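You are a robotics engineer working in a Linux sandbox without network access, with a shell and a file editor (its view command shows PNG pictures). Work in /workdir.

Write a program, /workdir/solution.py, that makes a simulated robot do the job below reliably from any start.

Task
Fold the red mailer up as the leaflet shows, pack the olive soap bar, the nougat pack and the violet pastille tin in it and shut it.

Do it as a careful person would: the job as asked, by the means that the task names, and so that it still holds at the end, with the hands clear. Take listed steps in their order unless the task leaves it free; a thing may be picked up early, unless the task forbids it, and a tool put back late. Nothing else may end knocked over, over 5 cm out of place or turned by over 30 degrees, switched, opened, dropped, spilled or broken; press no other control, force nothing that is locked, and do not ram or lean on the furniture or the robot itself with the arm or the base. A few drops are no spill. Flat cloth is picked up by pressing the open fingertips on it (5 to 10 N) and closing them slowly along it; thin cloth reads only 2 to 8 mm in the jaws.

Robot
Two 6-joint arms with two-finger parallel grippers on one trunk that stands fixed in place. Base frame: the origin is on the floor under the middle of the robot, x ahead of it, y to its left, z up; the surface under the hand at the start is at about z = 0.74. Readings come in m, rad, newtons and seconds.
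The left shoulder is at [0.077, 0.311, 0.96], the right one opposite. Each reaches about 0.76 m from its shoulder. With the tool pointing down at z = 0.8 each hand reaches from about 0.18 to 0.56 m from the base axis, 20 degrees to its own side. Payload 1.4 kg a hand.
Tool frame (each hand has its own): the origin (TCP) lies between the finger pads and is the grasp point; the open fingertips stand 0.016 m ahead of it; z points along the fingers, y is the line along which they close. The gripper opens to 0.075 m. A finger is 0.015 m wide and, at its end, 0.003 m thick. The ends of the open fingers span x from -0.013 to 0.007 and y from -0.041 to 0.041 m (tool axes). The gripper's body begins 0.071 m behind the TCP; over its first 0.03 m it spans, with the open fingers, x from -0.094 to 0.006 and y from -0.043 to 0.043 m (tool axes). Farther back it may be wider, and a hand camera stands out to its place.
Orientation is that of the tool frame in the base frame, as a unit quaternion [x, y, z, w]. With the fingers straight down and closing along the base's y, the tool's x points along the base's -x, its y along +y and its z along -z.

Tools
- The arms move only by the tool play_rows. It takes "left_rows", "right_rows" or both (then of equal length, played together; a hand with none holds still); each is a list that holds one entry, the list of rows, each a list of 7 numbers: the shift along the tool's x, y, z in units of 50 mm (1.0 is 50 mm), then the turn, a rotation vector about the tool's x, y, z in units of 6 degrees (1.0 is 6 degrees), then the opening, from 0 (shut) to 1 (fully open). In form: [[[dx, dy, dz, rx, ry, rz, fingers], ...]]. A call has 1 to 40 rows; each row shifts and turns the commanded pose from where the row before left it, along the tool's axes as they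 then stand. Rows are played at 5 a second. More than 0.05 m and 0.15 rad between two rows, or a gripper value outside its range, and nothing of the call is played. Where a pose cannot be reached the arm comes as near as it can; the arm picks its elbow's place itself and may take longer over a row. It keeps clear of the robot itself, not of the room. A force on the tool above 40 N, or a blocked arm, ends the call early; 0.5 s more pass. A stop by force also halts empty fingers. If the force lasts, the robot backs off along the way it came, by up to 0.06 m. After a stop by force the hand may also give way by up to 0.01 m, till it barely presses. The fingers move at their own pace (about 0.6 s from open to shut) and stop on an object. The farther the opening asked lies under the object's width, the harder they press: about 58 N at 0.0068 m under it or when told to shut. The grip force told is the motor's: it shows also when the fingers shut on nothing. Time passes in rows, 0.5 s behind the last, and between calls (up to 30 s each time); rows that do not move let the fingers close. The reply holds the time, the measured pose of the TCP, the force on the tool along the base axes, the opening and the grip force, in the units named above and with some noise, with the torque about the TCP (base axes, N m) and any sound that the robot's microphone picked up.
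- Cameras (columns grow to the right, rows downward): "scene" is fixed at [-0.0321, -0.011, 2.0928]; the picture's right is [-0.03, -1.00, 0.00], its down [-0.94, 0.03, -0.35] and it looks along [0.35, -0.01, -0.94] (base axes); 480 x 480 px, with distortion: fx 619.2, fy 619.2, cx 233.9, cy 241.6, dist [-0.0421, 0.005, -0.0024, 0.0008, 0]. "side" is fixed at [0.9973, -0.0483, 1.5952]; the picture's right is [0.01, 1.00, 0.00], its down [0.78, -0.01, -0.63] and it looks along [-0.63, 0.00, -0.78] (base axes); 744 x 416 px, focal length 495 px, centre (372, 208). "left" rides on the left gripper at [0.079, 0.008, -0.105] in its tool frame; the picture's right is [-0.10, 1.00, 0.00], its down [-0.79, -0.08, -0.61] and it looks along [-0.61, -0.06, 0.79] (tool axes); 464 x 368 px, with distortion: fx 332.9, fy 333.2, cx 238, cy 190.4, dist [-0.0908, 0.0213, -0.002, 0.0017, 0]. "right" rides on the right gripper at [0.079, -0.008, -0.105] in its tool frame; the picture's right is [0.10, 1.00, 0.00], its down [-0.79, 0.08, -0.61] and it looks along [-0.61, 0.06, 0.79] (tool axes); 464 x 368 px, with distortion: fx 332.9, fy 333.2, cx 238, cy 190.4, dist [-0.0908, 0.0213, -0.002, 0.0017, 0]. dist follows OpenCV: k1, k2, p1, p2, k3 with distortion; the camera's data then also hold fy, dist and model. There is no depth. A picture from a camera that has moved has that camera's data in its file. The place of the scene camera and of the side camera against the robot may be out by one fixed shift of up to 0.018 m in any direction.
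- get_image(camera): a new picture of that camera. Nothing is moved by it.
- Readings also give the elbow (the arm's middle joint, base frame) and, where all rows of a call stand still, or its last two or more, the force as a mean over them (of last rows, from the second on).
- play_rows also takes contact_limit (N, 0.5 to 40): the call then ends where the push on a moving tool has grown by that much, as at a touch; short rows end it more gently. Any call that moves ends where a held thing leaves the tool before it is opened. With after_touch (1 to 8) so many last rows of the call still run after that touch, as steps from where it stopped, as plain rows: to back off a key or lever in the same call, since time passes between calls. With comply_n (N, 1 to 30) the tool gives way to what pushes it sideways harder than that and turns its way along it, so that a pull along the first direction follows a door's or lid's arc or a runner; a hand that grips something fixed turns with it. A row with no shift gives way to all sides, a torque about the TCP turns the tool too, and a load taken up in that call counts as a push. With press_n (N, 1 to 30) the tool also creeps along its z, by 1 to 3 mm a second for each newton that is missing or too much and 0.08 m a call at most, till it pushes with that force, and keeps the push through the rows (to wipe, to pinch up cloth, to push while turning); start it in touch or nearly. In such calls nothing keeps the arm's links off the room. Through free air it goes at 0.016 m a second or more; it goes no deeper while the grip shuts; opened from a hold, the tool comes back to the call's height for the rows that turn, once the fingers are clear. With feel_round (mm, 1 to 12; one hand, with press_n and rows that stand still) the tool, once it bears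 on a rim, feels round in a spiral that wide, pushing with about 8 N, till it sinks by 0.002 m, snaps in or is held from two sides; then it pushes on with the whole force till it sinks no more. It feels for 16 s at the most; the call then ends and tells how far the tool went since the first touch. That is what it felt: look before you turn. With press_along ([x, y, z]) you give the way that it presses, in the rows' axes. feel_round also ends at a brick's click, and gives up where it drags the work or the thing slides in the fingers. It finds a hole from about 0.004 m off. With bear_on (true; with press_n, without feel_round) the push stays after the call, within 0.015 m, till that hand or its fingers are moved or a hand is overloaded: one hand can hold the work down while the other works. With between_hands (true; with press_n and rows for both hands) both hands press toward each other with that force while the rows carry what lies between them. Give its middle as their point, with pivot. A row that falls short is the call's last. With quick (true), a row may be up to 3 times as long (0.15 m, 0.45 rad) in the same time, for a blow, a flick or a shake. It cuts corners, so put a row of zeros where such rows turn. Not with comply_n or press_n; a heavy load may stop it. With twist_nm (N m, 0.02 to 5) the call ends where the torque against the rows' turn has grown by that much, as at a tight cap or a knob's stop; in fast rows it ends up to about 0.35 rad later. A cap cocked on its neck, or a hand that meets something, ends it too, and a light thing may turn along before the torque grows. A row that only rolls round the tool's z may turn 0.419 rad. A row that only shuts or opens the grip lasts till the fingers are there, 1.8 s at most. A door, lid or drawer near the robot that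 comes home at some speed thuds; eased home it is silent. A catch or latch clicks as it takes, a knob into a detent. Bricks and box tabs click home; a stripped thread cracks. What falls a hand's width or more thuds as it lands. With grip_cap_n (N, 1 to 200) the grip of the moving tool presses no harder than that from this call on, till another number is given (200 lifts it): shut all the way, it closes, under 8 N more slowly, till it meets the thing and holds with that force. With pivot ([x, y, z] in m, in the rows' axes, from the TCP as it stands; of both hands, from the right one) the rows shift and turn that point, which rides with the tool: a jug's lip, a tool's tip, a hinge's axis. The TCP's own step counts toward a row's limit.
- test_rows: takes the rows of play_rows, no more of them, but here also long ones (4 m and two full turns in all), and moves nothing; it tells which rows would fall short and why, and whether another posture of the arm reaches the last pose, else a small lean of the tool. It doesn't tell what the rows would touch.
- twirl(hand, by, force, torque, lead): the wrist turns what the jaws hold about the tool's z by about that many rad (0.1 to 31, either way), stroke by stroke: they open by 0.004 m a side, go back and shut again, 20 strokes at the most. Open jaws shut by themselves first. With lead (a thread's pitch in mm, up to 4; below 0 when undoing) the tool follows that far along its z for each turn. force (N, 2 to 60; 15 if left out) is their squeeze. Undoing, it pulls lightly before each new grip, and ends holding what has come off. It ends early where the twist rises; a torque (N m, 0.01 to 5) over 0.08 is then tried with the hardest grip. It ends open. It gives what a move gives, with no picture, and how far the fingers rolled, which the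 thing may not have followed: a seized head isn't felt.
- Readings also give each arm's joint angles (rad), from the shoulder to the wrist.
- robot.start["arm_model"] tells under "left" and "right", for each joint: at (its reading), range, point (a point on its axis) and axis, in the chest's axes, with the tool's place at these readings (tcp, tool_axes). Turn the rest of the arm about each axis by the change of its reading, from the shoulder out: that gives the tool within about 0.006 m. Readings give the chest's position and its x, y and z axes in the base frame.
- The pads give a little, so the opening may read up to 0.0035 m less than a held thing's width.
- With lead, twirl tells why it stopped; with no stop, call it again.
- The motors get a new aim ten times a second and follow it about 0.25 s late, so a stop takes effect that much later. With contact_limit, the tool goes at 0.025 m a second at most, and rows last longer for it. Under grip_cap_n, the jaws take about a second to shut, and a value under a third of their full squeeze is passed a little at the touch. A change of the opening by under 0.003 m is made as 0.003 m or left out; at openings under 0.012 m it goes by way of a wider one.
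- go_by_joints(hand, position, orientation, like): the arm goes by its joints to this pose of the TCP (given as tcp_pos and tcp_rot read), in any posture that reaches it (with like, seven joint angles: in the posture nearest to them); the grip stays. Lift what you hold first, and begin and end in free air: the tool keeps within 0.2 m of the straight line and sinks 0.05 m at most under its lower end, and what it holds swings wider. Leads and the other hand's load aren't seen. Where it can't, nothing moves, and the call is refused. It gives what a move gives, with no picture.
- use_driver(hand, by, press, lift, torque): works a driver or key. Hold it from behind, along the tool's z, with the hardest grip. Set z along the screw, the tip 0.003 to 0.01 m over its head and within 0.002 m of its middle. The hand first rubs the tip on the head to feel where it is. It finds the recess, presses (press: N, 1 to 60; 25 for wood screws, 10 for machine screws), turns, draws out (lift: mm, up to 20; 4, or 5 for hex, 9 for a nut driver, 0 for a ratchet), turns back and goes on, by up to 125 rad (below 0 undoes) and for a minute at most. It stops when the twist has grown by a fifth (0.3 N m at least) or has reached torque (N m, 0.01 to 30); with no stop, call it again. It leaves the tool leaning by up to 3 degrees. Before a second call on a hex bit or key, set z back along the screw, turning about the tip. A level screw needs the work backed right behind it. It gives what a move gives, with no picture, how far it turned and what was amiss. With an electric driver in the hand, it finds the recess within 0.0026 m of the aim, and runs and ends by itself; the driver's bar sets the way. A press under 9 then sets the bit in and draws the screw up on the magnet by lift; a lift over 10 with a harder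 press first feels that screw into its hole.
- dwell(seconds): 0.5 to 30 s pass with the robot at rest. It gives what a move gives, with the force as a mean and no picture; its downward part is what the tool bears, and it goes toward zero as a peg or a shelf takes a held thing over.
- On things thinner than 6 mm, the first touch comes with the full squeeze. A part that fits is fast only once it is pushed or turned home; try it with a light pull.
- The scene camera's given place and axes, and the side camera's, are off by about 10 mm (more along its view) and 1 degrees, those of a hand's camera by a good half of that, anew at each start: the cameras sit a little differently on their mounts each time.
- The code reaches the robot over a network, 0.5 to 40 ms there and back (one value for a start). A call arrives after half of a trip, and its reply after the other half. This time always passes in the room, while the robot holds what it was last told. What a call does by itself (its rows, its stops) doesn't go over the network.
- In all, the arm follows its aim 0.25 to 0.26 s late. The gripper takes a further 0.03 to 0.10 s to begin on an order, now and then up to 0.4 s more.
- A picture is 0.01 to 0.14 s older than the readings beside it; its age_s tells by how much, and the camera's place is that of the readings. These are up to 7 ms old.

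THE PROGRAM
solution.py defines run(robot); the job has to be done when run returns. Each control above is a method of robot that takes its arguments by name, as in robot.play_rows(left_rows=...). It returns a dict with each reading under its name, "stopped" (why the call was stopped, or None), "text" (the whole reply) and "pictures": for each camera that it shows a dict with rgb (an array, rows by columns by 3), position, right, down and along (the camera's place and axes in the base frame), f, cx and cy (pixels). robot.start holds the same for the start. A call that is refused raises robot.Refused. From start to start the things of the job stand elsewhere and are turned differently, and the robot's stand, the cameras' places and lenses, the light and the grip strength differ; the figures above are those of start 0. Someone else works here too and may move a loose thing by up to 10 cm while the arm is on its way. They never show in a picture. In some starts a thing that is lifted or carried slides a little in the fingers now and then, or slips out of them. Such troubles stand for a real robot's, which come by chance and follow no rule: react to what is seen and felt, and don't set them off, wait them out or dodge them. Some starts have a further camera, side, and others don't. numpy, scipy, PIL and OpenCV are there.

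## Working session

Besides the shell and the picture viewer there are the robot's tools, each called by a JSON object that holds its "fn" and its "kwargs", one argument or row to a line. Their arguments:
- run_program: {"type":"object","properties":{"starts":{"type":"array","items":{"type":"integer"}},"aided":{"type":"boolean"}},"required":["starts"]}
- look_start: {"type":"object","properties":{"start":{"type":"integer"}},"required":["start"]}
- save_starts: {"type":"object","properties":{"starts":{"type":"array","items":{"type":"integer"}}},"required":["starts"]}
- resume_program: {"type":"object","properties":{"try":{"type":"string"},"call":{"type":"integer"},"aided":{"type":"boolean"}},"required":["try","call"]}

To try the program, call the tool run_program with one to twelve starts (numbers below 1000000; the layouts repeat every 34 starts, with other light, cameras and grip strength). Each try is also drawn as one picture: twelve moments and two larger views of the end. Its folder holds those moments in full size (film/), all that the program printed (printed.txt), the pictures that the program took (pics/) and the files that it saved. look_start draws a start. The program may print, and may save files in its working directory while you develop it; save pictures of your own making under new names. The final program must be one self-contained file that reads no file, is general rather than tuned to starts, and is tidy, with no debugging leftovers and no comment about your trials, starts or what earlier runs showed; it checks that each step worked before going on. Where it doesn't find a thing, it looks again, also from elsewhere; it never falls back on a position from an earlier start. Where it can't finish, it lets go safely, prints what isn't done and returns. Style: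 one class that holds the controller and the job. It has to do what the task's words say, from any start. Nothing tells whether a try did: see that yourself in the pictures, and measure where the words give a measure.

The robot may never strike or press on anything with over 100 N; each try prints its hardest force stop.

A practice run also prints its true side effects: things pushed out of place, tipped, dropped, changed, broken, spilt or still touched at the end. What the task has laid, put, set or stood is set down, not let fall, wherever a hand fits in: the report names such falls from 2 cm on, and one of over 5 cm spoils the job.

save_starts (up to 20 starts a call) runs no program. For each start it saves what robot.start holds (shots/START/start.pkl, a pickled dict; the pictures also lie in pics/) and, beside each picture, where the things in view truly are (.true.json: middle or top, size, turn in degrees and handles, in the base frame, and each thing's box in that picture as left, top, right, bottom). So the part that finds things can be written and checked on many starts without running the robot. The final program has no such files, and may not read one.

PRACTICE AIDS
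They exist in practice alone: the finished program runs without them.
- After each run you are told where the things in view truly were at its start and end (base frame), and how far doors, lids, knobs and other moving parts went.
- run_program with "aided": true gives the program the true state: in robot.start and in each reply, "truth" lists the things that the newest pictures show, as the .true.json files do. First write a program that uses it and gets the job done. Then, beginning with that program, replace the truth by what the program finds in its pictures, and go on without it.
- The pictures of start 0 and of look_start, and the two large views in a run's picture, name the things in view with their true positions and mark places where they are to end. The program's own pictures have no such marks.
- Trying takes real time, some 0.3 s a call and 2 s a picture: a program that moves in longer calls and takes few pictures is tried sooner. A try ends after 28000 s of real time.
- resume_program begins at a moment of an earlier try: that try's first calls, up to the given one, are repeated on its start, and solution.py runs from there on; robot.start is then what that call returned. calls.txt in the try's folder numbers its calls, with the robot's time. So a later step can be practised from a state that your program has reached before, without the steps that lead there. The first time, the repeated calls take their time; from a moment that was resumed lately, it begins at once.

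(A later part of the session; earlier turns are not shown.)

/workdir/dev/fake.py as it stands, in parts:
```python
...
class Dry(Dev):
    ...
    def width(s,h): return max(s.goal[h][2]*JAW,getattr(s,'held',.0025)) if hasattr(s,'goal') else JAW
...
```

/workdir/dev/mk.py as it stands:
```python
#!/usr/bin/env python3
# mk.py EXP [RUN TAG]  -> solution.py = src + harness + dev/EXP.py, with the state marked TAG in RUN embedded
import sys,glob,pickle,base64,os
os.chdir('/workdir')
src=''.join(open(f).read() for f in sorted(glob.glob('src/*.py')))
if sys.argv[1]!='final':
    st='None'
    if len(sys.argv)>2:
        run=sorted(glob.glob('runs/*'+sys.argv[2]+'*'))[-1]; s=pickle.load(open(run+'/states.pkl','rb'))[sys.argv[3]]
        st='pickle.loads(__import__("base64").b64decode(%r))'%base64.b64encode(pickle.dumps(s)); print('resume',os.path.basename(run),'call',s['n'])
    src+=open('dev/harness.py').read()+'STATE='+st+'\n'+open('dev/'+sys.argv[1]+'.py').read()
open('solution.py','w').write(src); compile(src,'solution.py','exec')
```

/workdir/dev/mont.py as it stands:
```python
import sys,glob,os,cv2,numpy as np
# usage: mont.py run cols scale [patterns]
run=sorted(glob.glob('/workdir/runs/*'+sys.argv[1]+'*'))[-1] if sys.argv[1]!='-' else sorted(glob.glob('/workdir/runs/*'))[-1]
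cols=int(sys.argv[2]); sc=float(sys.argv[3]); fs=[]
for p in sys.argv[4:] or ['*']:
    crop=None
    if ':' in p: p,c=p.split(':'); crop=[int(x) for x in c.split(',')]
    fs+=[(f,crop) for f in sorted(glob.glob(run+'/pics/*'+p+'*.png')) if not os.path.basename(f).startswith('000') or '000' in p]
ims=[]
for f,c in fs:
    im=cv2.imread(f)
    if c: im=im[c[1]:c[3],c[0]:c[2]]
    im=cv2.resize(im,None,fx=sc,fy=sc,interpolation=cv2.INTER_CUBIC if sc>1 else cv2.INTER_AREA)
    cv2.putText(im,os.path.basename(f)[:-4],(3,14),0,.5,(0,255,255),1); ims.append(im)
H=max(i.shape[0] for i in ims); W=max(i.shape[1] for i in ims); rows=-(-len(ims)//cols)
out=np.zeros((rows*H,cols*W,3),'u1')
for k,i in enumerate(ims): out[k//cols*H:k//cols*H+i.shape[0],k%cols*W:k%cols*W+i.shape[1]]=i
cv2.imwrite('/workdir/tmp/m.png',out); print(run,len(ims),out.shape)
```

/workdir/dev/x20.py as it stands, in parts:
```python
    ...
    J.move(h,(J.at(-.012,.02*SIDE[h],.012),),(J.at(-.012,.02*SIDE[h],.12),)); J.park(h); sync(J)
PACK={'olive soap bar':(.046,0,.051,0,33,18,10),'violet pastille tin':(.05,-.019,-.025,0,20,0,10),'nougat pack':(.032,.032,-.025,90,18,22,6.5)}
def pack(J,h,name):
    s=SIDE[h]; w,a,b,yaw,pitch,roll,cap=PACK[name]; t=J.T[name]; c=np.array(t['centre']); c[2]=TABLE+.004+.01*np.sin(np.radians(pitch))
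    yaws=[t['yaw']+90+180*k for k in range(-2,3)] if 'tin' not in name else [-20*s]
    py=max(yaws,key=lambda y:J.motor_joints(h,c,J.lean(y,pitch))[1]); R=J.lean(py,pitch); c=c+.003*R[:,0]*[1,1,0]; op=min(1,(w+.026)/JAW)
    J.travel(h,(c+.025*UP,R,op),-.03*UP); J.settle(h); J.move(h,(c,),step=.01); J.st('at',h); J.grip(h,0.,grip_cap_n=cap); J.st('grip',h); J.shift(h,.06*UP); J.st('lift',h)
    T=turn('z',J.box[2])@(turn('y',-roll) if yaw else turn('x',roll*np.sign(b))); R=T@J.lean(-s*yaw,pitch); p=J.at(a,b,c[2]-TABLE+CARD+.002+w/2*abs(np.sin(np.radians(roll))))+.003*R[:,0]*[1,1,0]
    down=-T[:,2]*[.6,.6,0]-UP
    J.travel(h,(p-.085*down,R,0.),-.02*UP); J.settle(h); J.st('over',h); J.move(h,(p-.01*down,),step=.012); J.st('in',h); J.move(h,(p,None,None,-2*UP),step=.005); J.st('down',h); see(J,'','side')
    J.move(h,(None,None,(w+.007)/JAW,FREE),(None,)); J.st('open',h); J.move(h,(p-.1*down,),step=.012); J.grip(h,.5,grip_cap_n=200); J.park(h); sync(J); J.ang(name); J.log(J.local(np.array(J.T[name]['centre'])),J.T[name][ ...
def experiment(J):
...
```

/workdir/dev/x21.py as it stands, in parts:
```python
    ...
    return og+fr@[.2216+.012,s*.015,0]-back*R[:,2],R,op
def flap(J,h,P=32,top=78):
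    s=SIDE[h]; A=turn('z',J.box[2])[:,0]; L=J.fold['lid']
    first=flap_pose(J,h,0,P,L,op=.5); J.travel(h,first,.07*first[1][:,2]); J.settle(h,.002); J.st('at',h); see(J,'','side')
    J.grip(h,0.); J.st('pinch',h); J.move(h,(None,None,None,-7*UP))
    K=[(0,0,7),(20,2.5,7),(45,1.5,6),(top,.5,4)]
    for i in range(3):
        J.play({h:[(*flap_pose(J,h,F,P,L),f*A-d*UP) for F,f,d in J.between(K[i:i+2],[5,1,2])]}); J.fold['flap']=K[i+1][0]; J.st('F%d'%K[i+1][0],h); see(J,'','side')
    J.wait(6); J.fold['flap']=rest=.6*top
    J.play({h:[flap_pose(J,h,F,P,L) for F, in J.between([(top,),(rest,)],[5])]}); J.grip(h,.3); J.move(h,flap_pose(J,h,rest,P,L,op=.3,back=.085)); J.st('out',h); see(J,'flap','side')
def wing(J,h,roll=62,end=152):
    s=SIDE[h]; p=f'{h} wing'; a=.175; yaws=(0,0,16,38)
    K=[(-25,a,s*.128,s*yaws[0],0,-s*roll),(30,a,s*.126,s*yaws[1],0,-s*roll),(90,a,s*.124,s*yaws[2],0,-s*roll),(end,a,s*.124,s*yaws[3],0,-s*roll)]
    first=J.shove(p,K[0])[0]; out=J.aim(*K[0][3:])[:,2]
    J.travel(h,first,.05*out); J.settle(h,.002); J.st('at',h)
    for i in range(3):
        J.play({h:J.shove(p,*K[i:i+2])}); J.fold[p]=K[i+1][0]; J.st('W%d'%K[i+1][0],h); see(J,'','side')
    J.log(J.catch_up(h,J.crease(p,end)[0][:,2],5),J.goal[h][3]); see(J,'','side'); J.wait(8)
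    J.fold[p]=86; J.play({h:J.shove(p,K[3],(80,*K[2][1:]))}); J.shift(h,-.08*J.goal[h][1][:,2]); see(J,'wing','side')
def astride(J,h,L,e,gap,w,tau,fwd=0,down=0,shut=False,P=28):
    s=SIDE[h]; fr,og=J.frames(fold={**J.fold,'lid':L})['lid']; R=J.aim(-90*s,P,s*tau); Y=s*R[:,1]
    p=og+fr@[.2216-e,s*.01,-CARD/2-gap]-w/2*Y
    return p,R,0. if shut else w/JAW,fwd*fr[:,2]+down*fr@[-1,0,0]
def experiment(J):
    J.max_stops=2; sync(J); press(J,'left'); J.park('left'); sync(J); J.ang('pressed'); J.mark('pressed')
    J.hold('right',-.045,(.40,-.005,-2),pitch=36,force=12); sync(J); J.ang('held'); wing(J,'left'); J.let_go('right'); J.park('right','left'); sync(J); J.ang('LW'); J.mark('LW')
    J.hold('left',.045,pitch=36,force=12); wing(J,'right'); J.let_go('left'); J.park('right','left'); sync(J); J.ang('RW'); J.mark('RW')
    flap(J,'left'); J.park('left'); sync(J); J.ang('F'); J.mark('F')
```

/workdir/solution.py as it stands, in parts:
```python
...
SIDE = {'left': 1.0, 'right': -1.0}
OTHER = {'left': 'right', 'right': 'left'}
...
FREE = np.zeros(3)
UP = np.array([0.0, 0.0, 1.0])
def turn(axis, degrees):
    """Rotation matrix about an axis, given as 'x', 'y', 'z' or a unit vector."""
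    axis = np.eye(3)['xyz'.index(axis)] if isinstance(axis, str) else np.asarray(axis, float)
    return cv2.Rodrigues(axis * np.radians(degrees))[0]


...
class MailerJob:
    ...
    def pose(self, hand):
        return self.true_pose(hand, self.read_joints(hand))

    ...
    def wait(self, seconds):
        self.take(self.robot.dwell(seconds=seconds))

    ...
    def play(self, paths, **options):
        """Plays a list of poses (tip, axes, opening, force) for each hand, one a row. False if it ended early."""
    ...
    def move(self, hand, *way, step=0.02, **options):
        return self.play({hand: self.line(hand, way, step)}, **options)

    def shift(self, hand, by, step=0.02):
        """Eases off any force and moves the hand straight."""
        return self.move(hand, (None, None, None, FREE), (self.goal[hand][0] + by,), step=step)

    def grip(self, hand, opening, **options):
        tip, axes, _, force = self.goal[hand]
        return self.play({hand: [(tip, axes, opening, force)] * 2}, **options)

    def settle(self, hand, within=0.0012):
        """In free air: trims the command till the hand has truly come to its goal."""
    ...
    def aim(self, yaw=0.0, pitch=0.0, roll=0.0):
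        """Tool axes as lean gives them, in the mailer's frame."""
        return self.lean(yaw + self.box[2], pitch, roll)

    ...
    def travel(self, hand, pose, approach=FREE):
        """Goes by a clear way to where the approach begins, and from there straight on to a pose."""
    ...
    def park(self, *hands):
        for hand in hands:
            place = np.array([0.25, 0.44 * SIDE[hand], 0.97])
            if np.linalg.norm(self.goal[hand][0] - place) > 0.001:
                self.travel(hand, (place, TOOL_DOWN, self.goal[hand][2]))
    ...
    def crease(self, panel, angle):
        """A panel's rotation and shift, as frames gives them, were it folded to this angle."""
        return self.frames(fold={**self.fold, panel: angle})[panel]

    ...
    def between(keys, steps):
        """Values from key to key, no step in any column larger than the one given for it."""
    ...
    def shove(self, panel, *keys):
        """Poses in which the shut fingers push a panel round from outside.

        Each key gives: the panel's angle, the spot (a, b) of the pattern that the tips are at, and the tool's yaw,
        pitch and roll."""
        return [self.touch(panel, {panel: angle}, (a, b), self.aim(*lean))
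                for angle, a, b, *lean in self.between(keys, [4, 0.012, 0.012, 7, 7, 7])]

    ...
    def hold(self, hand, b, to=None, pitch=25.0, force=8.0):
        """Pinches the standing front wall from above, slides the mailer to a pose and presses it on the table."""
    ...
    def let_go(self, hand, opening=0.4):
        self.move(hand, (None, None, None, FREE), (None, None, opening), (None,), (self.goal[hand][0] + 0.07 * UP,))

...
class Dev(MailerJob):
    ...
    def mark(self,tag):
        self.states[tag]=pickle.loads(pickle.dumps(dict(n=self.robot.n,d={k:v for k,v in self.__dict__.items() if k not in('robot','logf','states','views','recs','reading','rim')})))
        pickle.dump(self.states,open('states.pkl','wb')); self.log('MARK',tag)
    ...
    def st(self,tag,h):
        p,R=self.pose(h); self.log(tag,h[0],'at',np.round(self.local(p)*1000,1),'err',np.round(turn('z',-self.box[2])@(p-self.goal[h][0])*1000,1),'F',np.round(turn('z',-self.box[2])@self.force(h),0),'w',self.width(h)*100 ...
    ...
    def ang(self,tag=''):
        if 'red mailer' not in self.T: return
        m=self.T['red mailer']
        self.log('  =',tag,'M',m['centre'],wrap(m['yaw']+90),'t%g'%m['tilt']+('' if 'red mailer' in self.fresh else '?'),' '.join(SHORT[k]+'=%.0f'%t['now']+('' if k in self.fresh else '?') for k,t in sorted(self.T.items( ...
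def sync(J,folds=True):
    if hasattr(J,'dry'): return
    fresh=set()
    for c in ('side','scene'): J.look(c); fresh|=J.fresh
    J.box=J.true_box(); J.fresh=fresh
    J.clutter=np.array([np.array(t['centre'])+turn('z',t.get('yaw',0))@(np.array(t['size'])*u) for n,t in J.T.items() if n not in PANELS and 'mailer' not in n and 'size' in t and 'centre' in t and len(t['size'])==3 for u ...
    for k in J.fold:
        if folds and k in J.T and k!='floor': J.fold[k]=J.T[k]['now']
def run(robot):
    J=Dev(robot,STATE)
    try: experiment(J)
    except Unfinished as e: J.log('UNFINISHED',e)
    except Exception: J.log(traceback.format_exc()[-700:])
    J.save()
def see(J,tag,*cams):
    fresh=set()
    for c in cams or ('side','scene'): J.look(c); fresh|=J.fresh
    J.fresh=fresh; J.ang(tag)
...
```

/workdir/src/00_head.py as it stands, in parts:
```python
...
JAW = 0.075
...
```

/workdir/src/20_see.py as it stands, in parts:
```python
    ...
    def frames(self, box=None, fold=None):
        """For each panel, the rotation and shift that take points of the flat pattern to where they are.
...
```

```bash
cd /workdir
python3 - <<'E'
s=open('dev/x21.py').read(); t=open('dev/x20.py').read()
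a=s.index("def wing"); b=s.index("def astride"); c=s.index("def experiment")
s=s[:a]+'''def wing(J,h,roll=62,end=156):
    s=SIDE[h]; p=f'{h} wing'; a=.175; yaws=(0,0,16,38)
    K=[(-25,a,s*.128,s*yaws[0],0,-s*roll),(35,a,s*.13,s*yaws[1],0,-s*roll),(90,a,s*.124,s*yaws[2],0,-s*roll),(end,a,s*.124,s*yaws[3],0,-s*roll)]
    first=J.shove(p,K[0])[0]; out=J.aim(*K[0][3:])[:,2]
    J.travel(h,first,.05*out); J.settle(h,.002); J.st('at',h); n=J.crease(p,10)[0][:,2]
    path=J.shove(p,*K[:2]); J.play({h:[(*q,f*n) for q,f in zip(path,np.interp(np.arange(len(path)),[4,len(path)-1],[0,6]))]}); J.st('W35',h); see(J,'','side')
    for f in (9,12):
        if (J.goal[h][0]-J.pose(h)[0])@n<0: break
        J.move(h,(None,None,None,f*n)); J.st('more',h); see(J,'','side')
    for i in (1,2):
        path=J.shove(p,*K[i:i+2]); J.play({h:[(*q,2*J.crease(p,w)[0][:,2]) for q,w in zip(path,np.linspace(K[i][0],K[i+1][0],len(path)))]}); J.fold[p]=K[i+1][0]; J.st('W%d'%K[i+1][0],h); see(J,'','side')
    J.wait(8)
    J.fold[p]=86; J.play({h:J.shove(p,K[3],(80,*K[2][1:]))}); J.shift(h,-.08*J.goal[h][1][:,2]); see(J,'wing','side')
'''+s[b:c]+t[t.index("PACK="):t.index("def experiment")].replace('.032,.032,-.025','.032,.032,-.021')+'''
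def shut(J,h):
    def go(tag,*keys,shut=False,**o):
        J.play({h:[astride(J,h,*k,shut=shut) for k in J.between(keys,[4,.008,.004,.008,5,2,3])]},**o); J.fold['lid']=keys[-1][0]; J.st(tag,h); see(J,'','side')
    L=J.fold['lid']; k0=(L,-.055,.004,.04,-3,0,0); J.travel(h,astride(J,h,*k0)[:3],-.02*UP); J.settle(h,.002); J.st('at',h)
    k1=(L,.024,.003,.04,-3,0,3); go('down',k0,(L,-.02,.004,.04,-3,0,3),k1); J.fold['flap']=125
    k2=(L,.032,0,.02,-8,0,2); go('pinch',k1,k2,shut=True,grip_cap_n=18); J.grip(h,0.); J.fold['flap']=150; J.wait(6)
    k3=(22,.032,0,.02,10,4.5,8); k4=(45,.032,0,.02,30,1.5,4)
    go('L22',k2,(L,.032,0,.02,-8,0,8),k3,shut=True); go('L45',k3,k4,shut=True)
    K=[(45,.032,0,.024,30,1.5,2),(60,.032,0,.028,35,1.5,1),(71,.032,0,.033,28,1.5,0),(73,.032,0,.045,14,2,0),(76,.032,0,.065,5,2.5,0),(90,.032,0,.07,0,6,0)]
    for i in range(5): go('L%d'%K[i+1][0],*K[i:i+2],grip_cap_n=200)
    J.wait(10); J.shift(h,.06*UP); see(J,'off','side'); J.wait(10); J.park(h); sync(J); J.ang('shut')
def experiment(J):
    J.max_stops=2; sync(J)
    pack(J,'left','olive soap bar'); pack(J,'left','violet pastille tin'); pack(J,'right','nougat pack'); J.mark('packed')
    J.hold('right',-.045,(.40,-.0,0),pitch=36,force=12); sync(J); wing(J,'left'); J.let_go('right'); J.park('right','left'); sync(J)
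    J.hold('left',.045,pitch=36,force=12); wing(J,'right'); J.let_go('left'); J.park('right','left'); sync(J); J.ang('RW'); J.mark('RW')
    flap(J,'left'); sync(J); J.mark('F'); shut(J,'left')
'''
s=s.replace("J.st('at',h); J.grip(h,0.,grip_cap_n=cap); J.st('grip',h); J.shift(h,.06*UP); J.st('lift',h)","J.grip(h,0.,grip_cap_n=cap); J.shift(h,.06*UP)").replace("J.st('over',h); J.move(h,(p-.01*down,),step=.012); J.st('in',h);","J.move(h,(p-.01*down,),step=.012);").replace("J.st('open',h); ","").replace("sync(J); J.ang(name);","sync(J);")
open('dev/x23.py','w').write(s)
E
python3 dev/mk.py x23 057 sides; cat > tmp/d.py <<'E'
import sys,time; sys.path.insert(0,'/workdir/dev'); import fake,solution as S
from solution import *
DONE={'front':90,'back':89,**{f'{s} {n}':90 for s in SIDE for n in ('front ear','back ear','outer','top','inner')}}
for h in SIDE:
  def g(J): S.flap(J,h); S.shut(J,h)
  for b in [(.40,-.0,0),(.40,-.04,5),(.38,-.04,-8),(.40,.05,0)]:
    try: fake.run(g,[b],{**DONE,'left wing':85,'right wing':85})
    except Unfinished as e: print(b,e)
E
python3 tmp/d.py
```

```text
resume 057_start6 call 380
(0.4, -0.0, 0) at: room_l=3(j4) | down: card_l=3(flap)
(0.4, -0.04, 5) at: room_l=-21(far) | down: card_l=3(flap)
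(0.38, -0.04, -8) at: room_l=8(j4) | at: room_l=-28(far) | down: card_l=3(flap)
(0.4, 0.05, 0) down: card_l=3(flap)
(0.4, -0.0, 0) at: room_r=3(j4) | down: card_r=3(flap)
(0.4, -0.04, 5) at: room_r=0(j4) | down: card_r=3(flap)
(0.38, -0.04, -8) down: card_r=3(flap)
(0.4, 0.05, 0) at: room_r=-29(far) | down: room_r=3(far) card_r=3(flap)
```

```bash
cd /workdir; sed -i 's/shut=False,P=28/shut=False,P=36/; s/k0=(L,-.055,.004,.04,-3,0,0); J.travel(h,astride(J,h,\*k0)\[:3\],-.02\*UP)/k0=(L,-.055,.004,.04,2,0,0); J.travel(h,astride(J,h,*k0)[:3],-.01*UP)/; s/def flap(J,h,P=32/def flap(J,h,P=36/' dev/x23.py; python3 dev/mk.py x23 057 sides; python3 tmp/d.py
```

```text
resume 057_start6 call 380
(0.4, -0.0, 0) down: card_l=1(flap)
(0.4, -0.04, 5) down: card_l=1(flap)
(0.38, -0.04, -8) down: card_l=1(flap)
(0.4, 0.05, 0) down: card_l=1(flap)
(0.4, -0.0, 0) down: card_r=1(flap)
(0.4, -0.04, 5) down: card_r=1(flap)
(0.38, -0.04, -8) down: card_r=1(flap)
(0.4, 0.05, 0) down: card_r=1(flap)
```

{"fn": "resume_program", "kwargs": {
  "try": "057_start6",
  "call": 380,
  "aided": true
}}

```text
start 6: the program ran to its end; ended at 888 s after 150 calls; force stops 0; side effects: none; picture: runs/058_start6/film.png
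truly, at the start (base frame, m): red mailer middle [0.417, -0.08, 0.741], turned -90.0 degrees; olive soap bar middle [0.566, 0.16, 0.748], turned -23.0 degrees; red mailer inside top [0.421, -0.08, 0.743], turned -90.0 degrees; nougat pack middle [0.536, -0.344, 0.748], turned -64.0 degrees; violet pastille tin middle [0.382, 0.238, 0.748], turned -32.0 degrees; red mailer right front ear middle [0.333, -0.194, 0.741], turned to -0.0 degrees (shut 90.0, open 0.0); red mailer front wall middle [0.332, -0.08, 0.741], turned to 0.0 degrees (shut 90.0, open 0.0); red mailer left front ear middle [0.333, 0.034, 0.741], turned to -0.0 degrees (shut 90.0, open 0.0); red mailer right outer wall middle [0.417, -0.205, 0.741], turned to -0.0 degrees (shut 90.0, open 0.0); red mailer right wall top middle [0.417, -0.24, 0.741], turned to 0.0 degrees (shut 90.0, open 0.0); red mailer left wall top middle [0.417, 0.08, 0.741], turned to 0.0 degrees (shut 90.0, open 0.0); red mailer left inner wall middle [0.417, 0.114, 0.741], turned to 0.0 degrees (shut 90.0, open 0.0); red mailer left outer wall middle [0.417, 0.045, 0.741], turned to -0.0 degrees (shut 90.0, open 0.0); red mailer right inner wall middle [0.417, -0.274, 0.741], turned to 0.0 degrees (shut 90.0, open 0.0); red mailer right back ear middle [0.501, -0.194, 0.741], turned to 0.0 degrees (shut 90.0, open 0.0); red mailer back wall middle [0.503, -0.08, 0.741], turned to -0.0 degrees (shut 90.0, open 0.0)
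truly, at the end (base frame, m): red mailer middle [0.411, -0.001, 0.741], turned -95.0 degrees; olive soap bar middle [0.423, 0.053, 0.751], turned 84.0 degrees; red mailer inside top [0.415, -0.001, 0.743], turned -95.0 degrees; nougat pack middle [0.445, -0.033, 0.751], turned -5.0 degrees; violet pastille tin middle [0.405, -0.02, 0.751], turned -24.0 degrees; small tower leg middle [0.299, -0.414, 0.766], turned -90.0 degrees; small tower leg middle [0.305, -0.483, 0.766], turned 90.0 degrees; tower arch middle [0.368, -0.435, 0.762], turned -90.0 degrees; small tower leg middle [0.299, -0.546, 0.766], turned 0.0 degrees; tower arch middle [0.368, -0.52, 0.762], turned -90.0 degrees; tower arch middle [0.42, -0.435, 0.762], turned -90.0 degrees; small tower leg middle [0.299, -0.603, 0.766], turned -90.0 degrees; tower arch middle [0.42, -0.52, 0.762], turned -90.0 degrees; large tower leg middle [0.497, -0.431, 0.773], turned 180.0 degrees; large tower leg middle [0.487, -0.517, 0.773], turned -90.0 degrees; narrow tower shaft middle [0.34, -0.66, 0.761], turned -90.0 degrees
truly, parts that move: red mailer right front ear turns from 90 (shut) to 0 (open) degrees: -0 at the start, -0 to 89.5 on the way, 89.5 at the end; red mailer front wall turns from 90 (shut) to 0 (open) degrees: 0 at the start, 0 to 90.4 on the way, 89.3 at the end; red mailer left front ear turns from 90 (shut) to 0 (open) degrees: -0 at the start, -0 to 90 on the way, 89.5 at the end; red mailer right outer wall turns from 90 (shut) to 0 (open) degrees: -0 at the start, -0 to 89.6 on the way, 89.6 at the end; red mailer right wall top turns from 90 (shut) to 0 (open) degrees: 0 at the start, 0 to 92.6 on the way, 92.4 at the end; red mailer left wall top turns from 90 (shut) to 0 (open)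 degrees: 0 at the start, 0 to 98.2 on the way, 93.2 at the end; red mailer left inner wall turns from 90 (shut) to 0 (open) degrees: 0 at the start, 0 to 119.7 on the way, 86.1 at the end; red mailer left outer wall turns from 90 (shut) to 0 (open) degrees: -0 at the start, -0 to 90.4 on the way, 89.6 at the end
```

```bash
cd /workdir; dev/lg | sed -E 's/ (LBE|LFE|RBE|RFE|RI|RO|RT|LO|LT|LI)=[0-9]+\??//g'
```

```text
== runs/058_start6
#392 down l at [-6 53.5 17.1] err [-3.5 2 -4.5] F [2 -4 0] w 45.7
#393 = M [.414 -.045 .741] 1 t0 
#399 [-.0001 .054 .011] 89 0
#413 down l at [-24.6 -19.9 9.7] err [-2.8 5.1 -2.7] F [2 -4 1] w 49
#414 = M [.414 -.045 .741] 1 t0 
#420 [-.0214 -.0206 .012] -17 0
#432 down r at [27.4 -27.9 14.3] err [-4.9 -4 -3.8] F [-1 -0 2] w 31.2
#433 = M [.414 -.045 .741] 1 t0 
#439 [.0315 -.0296 .011] 0 0
#439 MARK packed
#447 at l at [85 118.9 120.1] err [-.4 -.2 -1.6] F [4 1 -1] w 0
#448 W35 l at [12.8 118 121.1] err [-20.9 -6.9 -2] F [2 1 -1] w 0
#449 = M [.402 -.003 .742] -1 t1 back=91 LW=44
#450 W90 l at [15.6 84.5 123.4] err [1.5 -1.5 -.2] F [2 2 0] w 0
#451 = M [.402 -.003 .742] -1 t0 LW=90
#452 W156 l at [34.9 47.4 123.2] err [2.5 .8 .1] F [-2 1 -1] w 0
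#453 = M [.402 -.003 .741] -1 t0 back=88 LW=150 lid=-4
#457 = wing M [.402 -.003 .741] -1 t0 back=89 front=90 LW=89
#468 at r at [85.3 -119.1 120.8] err [-1.6 -.1 -.4] F [3 -0 -2] w 0
#469 W35 r at [14.2 -119.3 123] err [-20.9 5.6 -.4] F [6 -3 -2] w 0
#470 = M [.404 -.003 .742] -1 t1 back=91 lid=7 RW=42
#471 W90 r at [14.5 -85.2 127.3] err [-1 .9 3.1] F [2 -2 -0] w 0
#472 = M [.404 -.003 .742] -1 t0 lid=2 RW=88
#473 W156 r at [37.9 -47.7 131.1] err [4.1 -1.1 7.6] F [-0 -1 1] w 0
#474 = M [.404 -.003 .741] -1 t0 lid=-5 RW=147
#478 = wing M [.404 -.003 .742] -1 t0 back=89 front=90 LW=89 RW=87
#483 = RW M [.404 -.003 .741] -1 t0 back=89? front=90? LW=89? RW=87?
#483 MARK RW
#485 at l at [58.7 14.2 179.5] err [-.7 -.8 -1.5] F [6 -3 1] w 37.5
#486 = M [.404 -.003 .741] -1 t0 
#487 pinch l at [58 14.4 177.3] err [-1.5 -.6 -3.7] F [1 -0 -0] w 2
#489 F20 l at [49.4 16.7 175] err [-5.9 1.7 -5.5] F [3 -2 9] w 2
#490 = M [.404 -.003 .742] 0 t0 flap=15 lid=2
#491 F45 l at [46.3 15.6 172.4] err [-4.6 .6 -5.4] F [0 -1 7] w 2
#492 = M [.404 -.003 .742] 0 t1 flap=42
#493 F78 l at [44.1 14.3 169.9] err [-3.3 -.7 -2.1] F [-2 1 7] w 2
#494 = M [.404 -.003 .742] 0 t0 flap=75
#498 out l at [2.6 61.1 225.1] err [.3 -3.8 -1.5] F [1 -3 1] w 22
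#499 = flap M [.406 -.006 .741] 0 t0 back=89 flap=42 front=90 LW=89 RW=87
#501 MARK F
#503 at l at [39 10.5 223.4] err [-.4 .5 -0] F [-2 -0 -2] w 40
#504 down l at [54.2 9.5 166.6] err [15.5 -.5 20.4] F [2 1 8] w 40
#505 = M [.408 -.006 .753] 0 t12 flap=105
#506 pinch l at [67.5 9.3 166.5] err [21.6 -.7 28] F [-6 5 7] w 22.5
#507 = M [.408 -.006 .755] 0 t14 
#510 L22 l at [-26.6 36.3 85.3] err [-46.4 26.3 -45.6] F [2 -2 2] w 0
#511 = M [.407 -.006 .741] -1 t0 
#512 L45 l at [-12.5 29.5 92.1] err [-8.8 19.5 -20.3] F [2 -0 2] w 0
#513 = M [.407 -.006 .741] -1 t0 flap=64
#514 L60 l at [-25.8 17.8 86.4] err [-7.2 7.8 -8.3] F [1 -0 3] w 26.2
#515 = M [.407 -.006 .741] -1 t0 
#516 L71 l at [-36.4 15.8 76.3] err [-8.6 5.8 -6.2] F [-1 1 -2] w 33.3
#517 = M [.407 -.006 .741] -1 t0 
#518 L73 l at [-48 18.1 73.4] err [-12.1 8.1 -9] F [-3 2 -1] w 45
#519 = M [.404 -.006 .741] -1 t0 
#520 L76 l at [-60.6 20.6 73.9] err [-13 10.6 -7.5] F [-1 1 0] w 64.8
#521 = M [.404 -.006 .741] -1 t0 
#522 L90 l at [-74.4 31.7 46.3] err [-21.5 21.7 -20.4] F [-1 1 0] w 70.7
#523 = M [.404 -.006 .741] -1 t0 
#526 = off M [.404 -.006 .741] -1 t0 back=90 flap=54 front=89 LW=89 RW=87
#530 = shut M [.411 -.001 .741] -5 t0 back=90? flap=54? front=89? LW=89? RW=87?
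```

```bash
cd /workdir
python3 - <<'E'
s=open('dev/x23.py').read()
a=s.index("    L=J.fold['lid']; k0="); b=s.index("    k3=(22")
s=s[:a]+'''    L=J.fold['lid']; d=.038; F0=J.fold['flap']
    def key(F,gap,fwd,down): return (L,-d*np.cos(np.radians(F))-.002,gap,d*np.sin(np.radians(F))+.004+gap,2,fwd,down)
    k0=key(F0,.016,0,0); k0=(L,k0[1]-.02,*k0[2:]); J.travel(h,astride(J,h,*k0)[:3],-.01*UP); J.settle(h,.002); J.st('at',h)
    K=[key(F0,.016,0,0),key(60,.012,1,3),key(75,.01,1,4),key(90,.008,1,4),key(110,.003,.5,4),key(130,.001,0,3)]
    go('F90',k0,*K[:4]); go('F130',*K[3:]); J.fold['flap']=125
    k2=(L,.032,0,.02,-5,0,2); go('pinch',K[-1],k2,shut=True,grip_cap_n=18); J.grip(h,0.); J.fold['flap']=150; J.wait(6); see(J,'','side')
    if not .006<J.width(h)<.03: return
'''+s[b:s.index("def experiment")].replace('(L,.032,0,.02,-8,0,8)','(L,.032,0,.02,-5,0,8)')+'''def experiment(J):
    J.max_stops=2; shut(J,'left')
'''
open('dev/x23.py','w').write(s)
E
python3 dev/mk.py x23 058 F
```

```text
resume 058_start6 call 501
```

{"fn": "resume_program", "kwargs": {
  "try": "058_start6",
  "call": 501,
  "aided": true
}}

```text
start 6: the program ran to its end; ended at 854 s after 13 calls; force stops 0; side effects: gift mailer lid is still touched; gift mailer flap is still touched; picture: runs/059_start6/film.png
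truly, at the start (base frame, m): red mailer middle [0.417, -0.08, 0.741], turned -90.0 degrees; olive soap bar middle [0.566, 0.16, 0.748], turned -23.0 degrees; red mailer inside top [0.421, -0.08, 0.743], turned -90.0 degrees; nougat pack middle [0.536, -0.344, 0.748], turned -64.0 degrees; violet pastille tin middle [0.382, 0.238, 0.748], turned -32.0 degrees; red mailer right front ear middle [0.333, -0.194, 0.741], turned to -0.0 degrees (shut 90.0, open 0.0); red mailer front wall middle [0.332, -0.08, 0.741], turned to 0.0 degrees (shut 90.0, open 0.0); red mailer left front ear middle [0.333, 0.034, 0.741], turned to -0.0 degrees (shut 90.0, open 0.0); red mailer right outer wall middle [0.417, -0.205, 0.741], turned to -0.0 degrees (shut 90.0, open 0.0); red mailer right wall top middle [0.417, -0.24, 0.741], turned to 0.0 degrees (shut 90.0, open 0.0); red mailer left wall top middle [0.417, 0.08, 0.741], turned to 0.0 degrees (shut 90.0, open 0.0); red mailer left inner wall middle [0.417, 0.114, 0.741], turned to 0.0 degrees (shut 90.0, open 0.0); red mailer left outer wall middle [0.417, 0.045, 0.741], turned to -0.0 degrees (shut 90.0, open 0.0); red mailer right inner wall middle [0.417, -0.274, 0.741], turned to 0.0 degrees (shut 90.0, open 0.0); red mailer right back ear middle [0.501, -0.194, 0.741], turned to 0.0 degrees (shut 90.0, open 0.0); red mailer back wall middle [0.503, -0.08, 0.741], turned to -0.0 degrees (shut 90.0, open 0.0)
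truly, at the end (base frame, m): red mailer middle [0.405, -0.007, 0.741], turned -90.0 degrees; olive soap bar middle [0.403, 0.048, 0.751], turned 90.0 degrees; red mailer inside top [0.409, -0.007, 0.743], turned -90.0 degrees; nougat pack middle [0.435, -0.035, 0.751], turned 1.0 degrees; violet pastille tin middle [0.379, -0.027, 0.752], turned -16.0 degrees; red mailer tuck flap middle [0.453, -0.006, 0.881], turned to 172.0 degrees (shut 90.0, open 0.0); red mailer lid middle [0.457, -0.006, 0.857], turned to 1.2 degrees (shut 90.0, open 0.0); red mailer left lid wing middle [0.434, 0.076, 0.857], turned to 88.9 degrees (shut 90.0, open 0.0); red mailer right lid wing middle [0.434, -0.09, 0.857], turned to 87.0 degrees (shut 90.0, open 0.0); red mailer back wall middle [0.459, -0.006, 0.773], turned to 90.2 degrees (shut 90.0, open 0.0); red mailer left wall top middle [0.404, 0.084, 0.804], turned to 93.2 degrees (shut 90.0, open 0.0); red mailer left outer wall middle [0.404, 0.087, 0.773], turned to 89.6 degrees (shut 90.0, open 0.0); red mailer right wall top middle [0.405, -0.097, 0.804], turned to 92.4 degrees (shut 90.0, open 0.0); red mailer front wall middle [0.35, -0.007, 0.773], turned to 89.6 degrees (shut 90.0, open 0.0); red mailer right inner wall middle [0.405, -0.093, 0.773], turned to 86.9 degrees (shut 90.0, open 0.0); red mailer right outer wall middle [0.405, -0.1, 0.773], turned to 89.6 degrees (shut 90.0, open 0.0)
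truly, parts that move: red mailer right front ear turns from 90 (shut) to 0 (open) degrees: -0 at the start, -0 to 89.5 on the way, 89.5 at the end; red mailer front wall turns from 90 (shut) to 0 (open) degrees: 0 at the start, 0 to 90.4 on the way, 89.6 at the end; red mailer left front ear turns from 90 (shut) to 0 (open) degrees: -0 at the start, -0 to -0 on the way, -0 at the end; red mailer right outer wall turns from 90 (shut) to 0 (open) degrees: -0 at the start, -0 to 89.6 on the way, 89.6 at the end; red mailer right wall top turns from 90 (shut) to 0 (open) degrees: 0 at the start, 0 to 92.6 on the way, 92.4 at the end; red mailer left wall top turns from 90 (shut) to 0 (open) degrees: 0 at the start, 0 to 93.4 on the way, 93.2 at the end; red mailer left inner wall turns from 90 (shut) to 0 (open) degrees: 0 at the start, 0 to 86.1 on the way, 86.1 at the end; red mailer left outer wall turns from 90 (shut) to 0 (open) degrees: -0 at the start, -0 to 89.6 on the way, 89.6 at the end
```

```bash
cd /workdir; dev/lg | sed -E 's/ (LBE|LFE|RBE|RFE|RI|RO|RT|LO|LT|LI)=[0-9]+\??//g'; ls runs/059*/pics | grep side.png | tail -14 | tr '\n' ' '
```

```text
== runs/059_start6
#505 at l at [48.4 9.3 219.8] err [-.2 -.7 1.3] F [-1 1 -1] w 46
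#506 F90 l at [22.2 12.7 167] err [-16.5 2.7 -3.2] F [0 0 6] w 49
#507 = M [.406 -.006 .741] 0 t0 back=91 flap=73 lid=16
#508 F130 l at [21.7 15.5 151.4] err [-18 5.5 5.3] F [-8 4 6] w 34.8
#509 = M [.406 -.006 .741] 0 t0 flap=114
#510 pinch l at [40.8 11 142] err [-5.1 1 4.1] F [-5 2 3] w 13.5
#511 = M [.406 -.006 .741] 0 t0 flap=159 lid=4
#514 = M [.405 -.007 .741] 0 t0 flap=172
577_side.png 579_side.png 581_side.png 584_side.png 
```

```bash
cd /workdir
python3 - <<'E'
s=open('dev/x23.py').read()
a=s.index("def shut(J,h)")
s=s[:a]+'''def tuck(J,h,L,F,tau,d,down,P=36):
    s=SIDE[h]; fr=J.frames(fold={**J.fold,'lid':L,'flap':F}); R=J.aim(-90*s,P,s*tau); Y=s*R[:,1]
    p=fr['flap'][1]+fr['flap'][0]@[.2216+d,s*.01,-.002]; n=fr['lid'][0][:,2]; w=min(.048,((p-fr['lid'][1])@n+.002)/(-Y@n))
    return p+w/2*Y,R,w/JAW,-down*UP
def shut(J,h):
    def go(tag,f,*keys,steps):
        J.play({h:[f(J,h,*k) for k in J.between(keys,steps)]}); J.fold['lid']=keys[-1][0]; J.st(tag,h); see(J,'','side')
    L=J.fold['lid']; F0=J.fold['flap']
    K=[(L,F0,2,.038,0),(8,68,2,.038,3.5),(18,88,2,.038,5),(32,105,2,.038,4),(46,117,12,.036,3),(58,120,26,.034,2),(66,119,32,.032,2)]
    p=tuck(J,h,*K[0]); J.travel(h,(p[0]+.015*UP,*p[1:3]),-.01*UP); J.settle(h,.002); J.move(h,p,step=.008)
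    for i in range(len(K)-1): go('L%d'%K[i+1][0],tuck,*K[i:i+2],steps=[4,5,5,.005,2]); J.fold['flap']=K[i+1][1]
    K=[(66,.034,0,.037,32,1.5,0),(70,.034,0,.045,14,2,0),(76,.034,0,.065,5,2.5,0),(90,.034,0,.07,0,6,0)]
    for i in range(3): go('L%d'%K[i+1][0],astride,*K[i:i+2],steps=[4,.008,.004,.008,5,2,3])
    J.wait(10); J.shift(h,.06*UP); see(J,'off','side'); J.wait(10); J.park(h); sync(J); J.ang('shut')
def experiment(J):
    J.max_stops=2; shut(J,'left')
'''
open('dev/x23.py','w').write(s)
E
python3 dev/mk.py x23 058 F
```

```text
resume 058_start6 call 501
```

{"fn": "resume_program", "kwargs": {
  "try": "058_start6",
  "call": 501,
  "aided": true
}}

```text
start 6: the program ran to its end; ended at 880 s after 28 calls; force stops 0; side effects: none; picture: runs/060_start6/film.png
truly, at the start (base frame, m): red mailer middle [0.417, -0.08, 0.741], turned -90.0 degrees; olive soap bar middle [0.566, 0.16, 0.748], turned -23.0 degrees; red mailer inside top [0.421, -0.08, 0.743], turned -90.0 degrees; nougat pack middle [0.536, -0.344, 0.748], turned -64.0 degrees; violet pastille tin middle [0.382, 0.238, 0.748], turned -32.0 degrees; red mailer right front ear middle [0.333, -0.194, 0.741], turned to -0.0 degrees (shut 90.0, open 0.0); red mailer front wall middle [0.332, -0.08, 0.741], turned to 0.0 degrees (shut 90.0, open 0.0); red mailer left front ear middle [0.333, 0.034, 0.741], turned to -0.0 degrees (shut 90.0, open 0.0); red mailer right outer wall middle [0.417, -0.205, 0.741], turned to -0.0 degrees (shut 90.0, open 0.0); red mailer right wall top middle [0.417, -0.24, 0.741], turned to 0.0 degrees (shut 90.0, open 0.0); red mailer left wall top middle [0.417, 0.08, 0.741], turned to 0.0 degrees (shut 90.0, open 0.0); red mailer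 left inner wall middle [0.417, 0.114, 0.741], turned to 0.0 degrees (shut 90.0, open 0.0); red mailer left outer wall middle [0.417, 0.045, 0.741], turned to -0.0 degrees (shut 90.0, open 0.0); red mailer right inner wall middle [0.417, -0.274, 0.741], turned to 0.0 degrees (shut 90.0, open 0.0); red mailer right back ear middle [0.501, -0.194, 0.741], turned to 0.0 degrees (shut 90.0, open 0.0); red mailer back wall middle [0.503, -0.08, 0.741], turned to -0.0 degrees (shut 90.0, open 0.0)
truly, at the end (base frame, m): red mailer middle [0.421, -0.007, 0.741], turned -94.0 degrees; olive soap bar middle [0.422, 0.048, 0.751], turned 86.0 degrees; red mailer inside top [0.425, -0.007, 0.743], turned -94.0 degrees; nougat pack middle [0.45, -0.038, 0.751], turned -2.0 degrees; violet pastille tin middle [0.393, -0.026, 0.751], turned -20.0 degrees; small tower leg middle [0.299, -0.414, 0.766], turned -90.0 degrees; small tower leg middle [0.305, -0.483, 0.766], turned 90.0 degrees; tower arch middle [0.368, -0.435, 0.762], turned -90.0 degrees; small tower leg middle [0.299, -0.546, 0.766], turned 0.0 degrees; tower arch middle [0.368, -0.52, 0.762], turned -90.0 degrees; tower arch middle [0.42, -0.435, 0.762], turned -90.0 degrees; small tower leg middle [0.299, -0.603, 0.766], turned -90.0 degrees; tower arch middle [0.42, -0.52, 0.762], turned -90.0 degrees; large tower leg middle [0.497, -0.431, 0.773], turned 180.0 degrees; large tower leg middle [0.487, -0.517, 0.773], turned -90.0 degrees; narrow tower shaft middle [0.34, -0.66, 0.761], turned -90.0 degrees
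truly, parts that move: red mailer right front ear turns from 90 (shut) to 0 (open) degrees: -0 at the start, -0 to 89.5 on the way, 89.5 at the end; red mailer front wall turns from 90 (shut) to 0 (open) degrees: 0 at the start, 0 to 90.8 on the way, 90.6 at the end; red mailer left front ear turns from 90 (shut) to 0 (open) degrees: -0 at the start, -0 to -0 on the way, -0 at the end; red mailer right outer wall turns from 90 (shut) to 0 (open) degrees: -0 at the start, -0 to -0 on the way, -0 at the end; red mailer right wall top turns from 90 (shut) to 0 (open) degrees: 0 at the start, 0 to 92.5 on the way, 92.4 at the end; red mailer left wall top turns from 90 (shut) to 0 (open) degrees: 0 at the start, 0 to 93.3 on the way, 93.2 at the end; red mailer left inner wall turns from 90 (shut) to 0 (open) degrees: 0 at the start, 0 to 0 on the way, 0 at the end; red mailer left outer wall turns from 90 (shut) to 0 (open) degrees: -0 at the start, -0 to 89.6 on the way, 89.6 at the end
```

```bash
cd /workdir; dev/lg | sed -E 's/ (LBE|LFE|RBE|RFE|RI|RO|RT|LO|LT|LI)=[0-9]+\??//g'; python3 dev/mont.py 060 4 1.7 '5[789]*_side:270,90,520,330' '6*_side:270,90,520,330'
```

```text
== runs/060_start6
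#505 L8 l at [23.3 14.3 173.8] err [.1 4.3 -6.6] F [-5 3 1] w 35
#506 = M [.406 -.006 .741] 0 t0 back=91 flap=49 lid=17
#507 L18 l at [-12.8 17.3 140.6] err [-19.7 7.3 -16.2] F [-1 0 4] w 42.5
#508 = M [.406 -.006 .741] 0 t0 flap=52 lid=43
#509 L32 l at [-27 17.9 115.6] err [-22 7.9 -12.9] F [-2 -1 4] w 45.7
#510 = M [.407 -.006 .741] -1 t0 lid=58
#511 L46 l at [-28.2 21.4 93.2] err [-16.1 11.4 -15.3] F [-0 -1 2] w 43
#512 = M [.416 -.005 .741] -4 t0 flap=50 lid=73 RW=89
#513 L58 l at [-32.9 19.9 79.6] err [-13 9.9 -15.7] F [1 -1 0] w 37
#514 = M [.419 -.006 .741] -4 t0 lid=83
#515 L66 l at [-32.7 18.1 75.2] err [-8.4 8.1 -10.6] F [-0 -1 3] w 37
#516 = M [.421 -.007 .741] -4 t0 flap=48 lid=86
#517 L70 l at [-40.7 16.1 77.6] err [-7.9 6.1 -7.7] F [-2 1 2] w 45.5
#518 = M [.421 -.007 .741] -4 t0 flap=42 lid=80
#519 L76 l at [-46.3 14.3 76] err [-.7 4.3 -4.9] F [-1 1 3] w 65
#520 = M [.422 -.007 .741] -4 t0 lid=82
#521 L90 l at [-52 14.9 69.9] err [-1.1 4.9 3.2] F [-2 3 10] w 71
#522 = M [.421 -.007 .741] -4 t0 flap=34 lid=87
#525 = off M [.421 -.007 .741] -4 t0 back=91 flap=34 front=91 LW=89 lid=56 RW=88
#529 = shut M [.421 -.007 .741] -4 t0 back=91? flap=34? front=91? LW=89? lid=56? RW=88?
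/workdir/runs/060_start6 12 (1224, 1700, 3)
```

```bash
cd /workdir
python3 - <<'E'
s=open('dev/x23.py').read()
a=s.index("def tuck(J,h")
s=s[:a]+'''def tuck(J,h,L,F,tau,d,down,fwd,P=36):
    s=SIDE[h]; fr=J.frames(fold={**J.fold,'lid':L,'flap':F}); R=J.aim(-90*s,P,s*tau); Y=s*R[:,1]
    p=fr['flap'][1]+fr['flap'][0]@[.2216+d,s*.025,-.002]; n=fr['lid'][0][:,2]; w=min(.056,((p-fr['lid'][1])@n+.002)/(-Y@n)+max(0,115-F)*.0006)
    return p+w/2*Y,R,w/JAW,-down*UP-fwd*turn('z',J.box[2])[:,0]
def shut(J,h):
    def go(tag,f,*keys,steps):
        J.play({h:[f(J,h,*k) for k in J.between(keys,steps)]}); J.fold['lid']=keys[-1][0]; J.st(tag,h); see(J,'','side')
    o=OTHER[h]; J.hold(o,SIDE[o]*.058,pitch=42,force=12); J.st('hold',o)
    L=J.fold['lid']; F0=J.fold['flap']
    K=[(L,F0,2,.04,0,0),(0,65,2,.04,4,-1.5),(0,95,2,.038,5,-2.5),(0,128,2,.038,3,-1)]
    p=tuck(J,h,*K[0]); J.travel(h,(p[0]+.012*UP,*p[1:3]),-.01*UP); J.settle(h,.002); J.move(h,p,step=.008)
    for i in range(len(K)-1): J.fold['flap']=K[i+1][1]; go('F%d'%K[i+1][1],tuck,*K[i:i+2],steps=[4,5,5,.005,2,2])
    J.move(o,(None,None,None,FREE),(None,None,.3),(None,),(J.goal[o][0]-.09*J.goal[o][1][:,2],)); J.park(o); see(J,'','side'); J.mark('astride')
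    K=[K[-1],(4,128,2,.038,6,1),(20,127,5,.038,6,2),(40,125,15,.037,3,1),(56,123,27,.035,2,.5),(66,121,33,.033,2,0)]
    for i in range(len(K)-1): go('L%d'%K[i+1][0],tuck,*K[i:i+2],steps=[4,5,5,.005,2,2])
    K=[(66,.034,0,.037,32,1.5,0),(70,.034,0,.045,14,2,0),(76,.034,0,.065,5,2.5,0),(90,.034,0,.07,0,6,0)]
    for i in range(3): go('L%d'%K[i+1][0],astride,*K[i:i+2],steps=[4,.008,.004,.008,5,2,3])
    J.wait(10); J.shift(h,.06*UP); see(J,'off','side'); J.wait(10); J.park(h); sync(J); J.ang('shut')
def experiment(J):
    J.max_stops=2; shut(J,'left')
'''
s=s.replace("p=og+fr@[.2216-e,s*.01,","p=og+fr@[.2216-e,s*.025,")
open('dev/x23.py','w').write(s)
E
python3 dev/mk.py x23 058 F;  cat > tmp/d.py <<'E'
import sys,time; sys.path.insert(0,'/workdir/dev'); import fake,solution as S
from solution import *
DONE={'front':90,'back':89,**{f'{s} {n}':90 for s in SIDE for n in ('front ear','back ear','outer','top','inner')}}
for h in SIDE:
  def g(J): S.shut(J,h)
  for b in [(.40,-.0,0),(.40,-.04,5),(.38,-.04,-8),(.40,.05,0)]:
    try: fake.run(g,[b],{**DONE,'left wing':85,'right wing':85,'flap':44})
    except Unfinished as e: print(b,e)
E
python3 tmp/d.py
```

```text
resume 058_start6 call 501
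(0.4, -0.0, 0) ok
(0.4, -0.04, 5) ok
(0.38, -0.04, -8) ok
(0.4, 0.05, 0) ok
(0.4, -0.0, 0) ok
(0.4, -0.04, 5) ok
(0.38, -0.04, -8) ok
(0.4, 0.05, 0) ok
```

{"fn": "resume_program", "kwargs": {
  "try": "058_start6",
  "call": 501,
  "aided": true
}}

```text
start 6: the program ran to its end; ended at 902 s after 39 calls; force stops 0; side effects: none; picture: runs/061_start6/film.png
truly, at the start (base frame, m): red mailer middle [0.417, -0.08, 0.741], turned -90.0 degrees; olive soap bar middle [0.566, 0.16, 0.748], turned -23.0 degrees; red mailer inside top [0.421, -0.08, 0.743], turned -90.0 degrees; nougat pack middle [0.536, -0.344, 0.748], turned -64.0 degrees; violet pastille tin middle [0.382, 0.238, 0.748], turned -32.0 degrees; red mailer right front ear middle [0.333, -0.194, 0.741], turned to -0.0 degrees (shut 90.0, open 0.0); red mailer front wall middle [0.332, -0.08, 0.741], turned to 0.0 degrees (shut 90.0, open 0.0); red mailer left front ear middle [0.333, 0.034, 0.741], turned to -0.0 degrees (shut 90.0, open 0.0); red mailer right outer wall middle [0.417, -0.205, 0.741], turned to -0.0 degrees (shut 90.0, open 0.0); red mailer right wall top middle [0.417, -0.24, 0.741], turned to 0.0 degrees (shut 90.0, open 0.0); red mailer left wall top middle [0.417, 0.08, 0.741], turned to 0.0 degrees (shut 90.0, open 0.0); red mailer left inner wall middle [0.417, 0.114, 0.741], turned to 0.0 degrees (shut 90.0, open 0.0); red mailer left outer wall middle [0.417, 0.045, 0.741], turned to -0.0 degrees (shut 90.0, open 0.0); red mailer right inner wall middle [0.417, -0.274, 0.741], turned to 0.0 degrees (shut 90.0, open 0.0); red mailer right back ear middle [0.501, -0.194, 0.741], turned to 0.0 degrees (shut 90.0, open 0.0); red mailer back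 wall middle [0.503, -0.08, 0.741], turned to -0.0 degrees (shut 90.0, open 0.0)
truly, at the end (base frame, m): red mailer middle [0.413, -0.01, 0.741], turned -89.0 degrees; olive soap bar middle [0.41, 0.045, 0.751], turned 91.0 degrees; red mailer inside top [0.417, -0.01, 0.743], turned -89.0 degrees; nougat pack middle [0.445, -0.039, 0.751], turned 2.0 degrees; violet pastille tin middle [0.387, -0.03, 0.751], turned -15.0 degrees; small tower leg middle [0.299, -0.414, 0.766], turned -90.0 degrees; small tower leg middle [0.305, -0.483, 0.766], turned 90.0 degrees; tower arch middle [0.368, -0.435, 0.762], turned -90.0 degrees; small tower leg middle [0.299, -0.546, 0.766], turned 0.0 degrees; tower arch middle [0.368, -0.52, 0.762], turned -90.0 degrees; tower arch middle [0.42, -0.435, 0.762], turned -90.0 degrees; small tower leg middle [0.299, -0.603, 0.766], turned -90.0 degrees; tower arch middle [0.42, -0.52, 0.762], turned -90.0 degrees; large tower leg middle [0.497, -0.431, 0.773], turned 180.0 degrees; narrow tower shaft middle [0.34, -0.66, 0.761], turned -90.0 degrees; large tower leg middle [0.487, -0.517, 0.773], turned -90.0 degrees
truly, parts that move: red mailer right front ear turns from 90 (shut) to 0 (open) degrees: -0 at the start, -0 to 89.5 on the way, 89.5 at the end; red mailer front wall turns from 90 (shut) to 0 (open) degrees: 0 at the start, 0 to 90.8 on the way, 90.6 at the end; red mailer left front ear turns from 90 (shut) to 0 (open) degrees: -0 at the start, -0 to -0 on the way, -0 at the end; red mailer right outer wall turns from 90 (shut) to 0 (open) degrees: -0 at the start, -0 to 89.6 on the way, 89.6 at the end; red mailer right wall top turns from 90 (shut) to 0 (open) degrees: 0 at the start, 0 to 92.5 on the way,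 92.4 at the end; red mailer left wall top turns from 90 (shut) to 0 (open) degrees: 0 at the start, 0 to 93.3 on the way, 93.2 at the end; red mailer left inner wall turns from 90 (shut) to 0 (open) degrees: 0 at the start, 0 to 0 on the way, 0 at the end; red mailer left outer wall turns from 90 (shut) to 0 (open) degrees: -0 at the start, -0 to 89.6 on the way, 89.6 at the end
```

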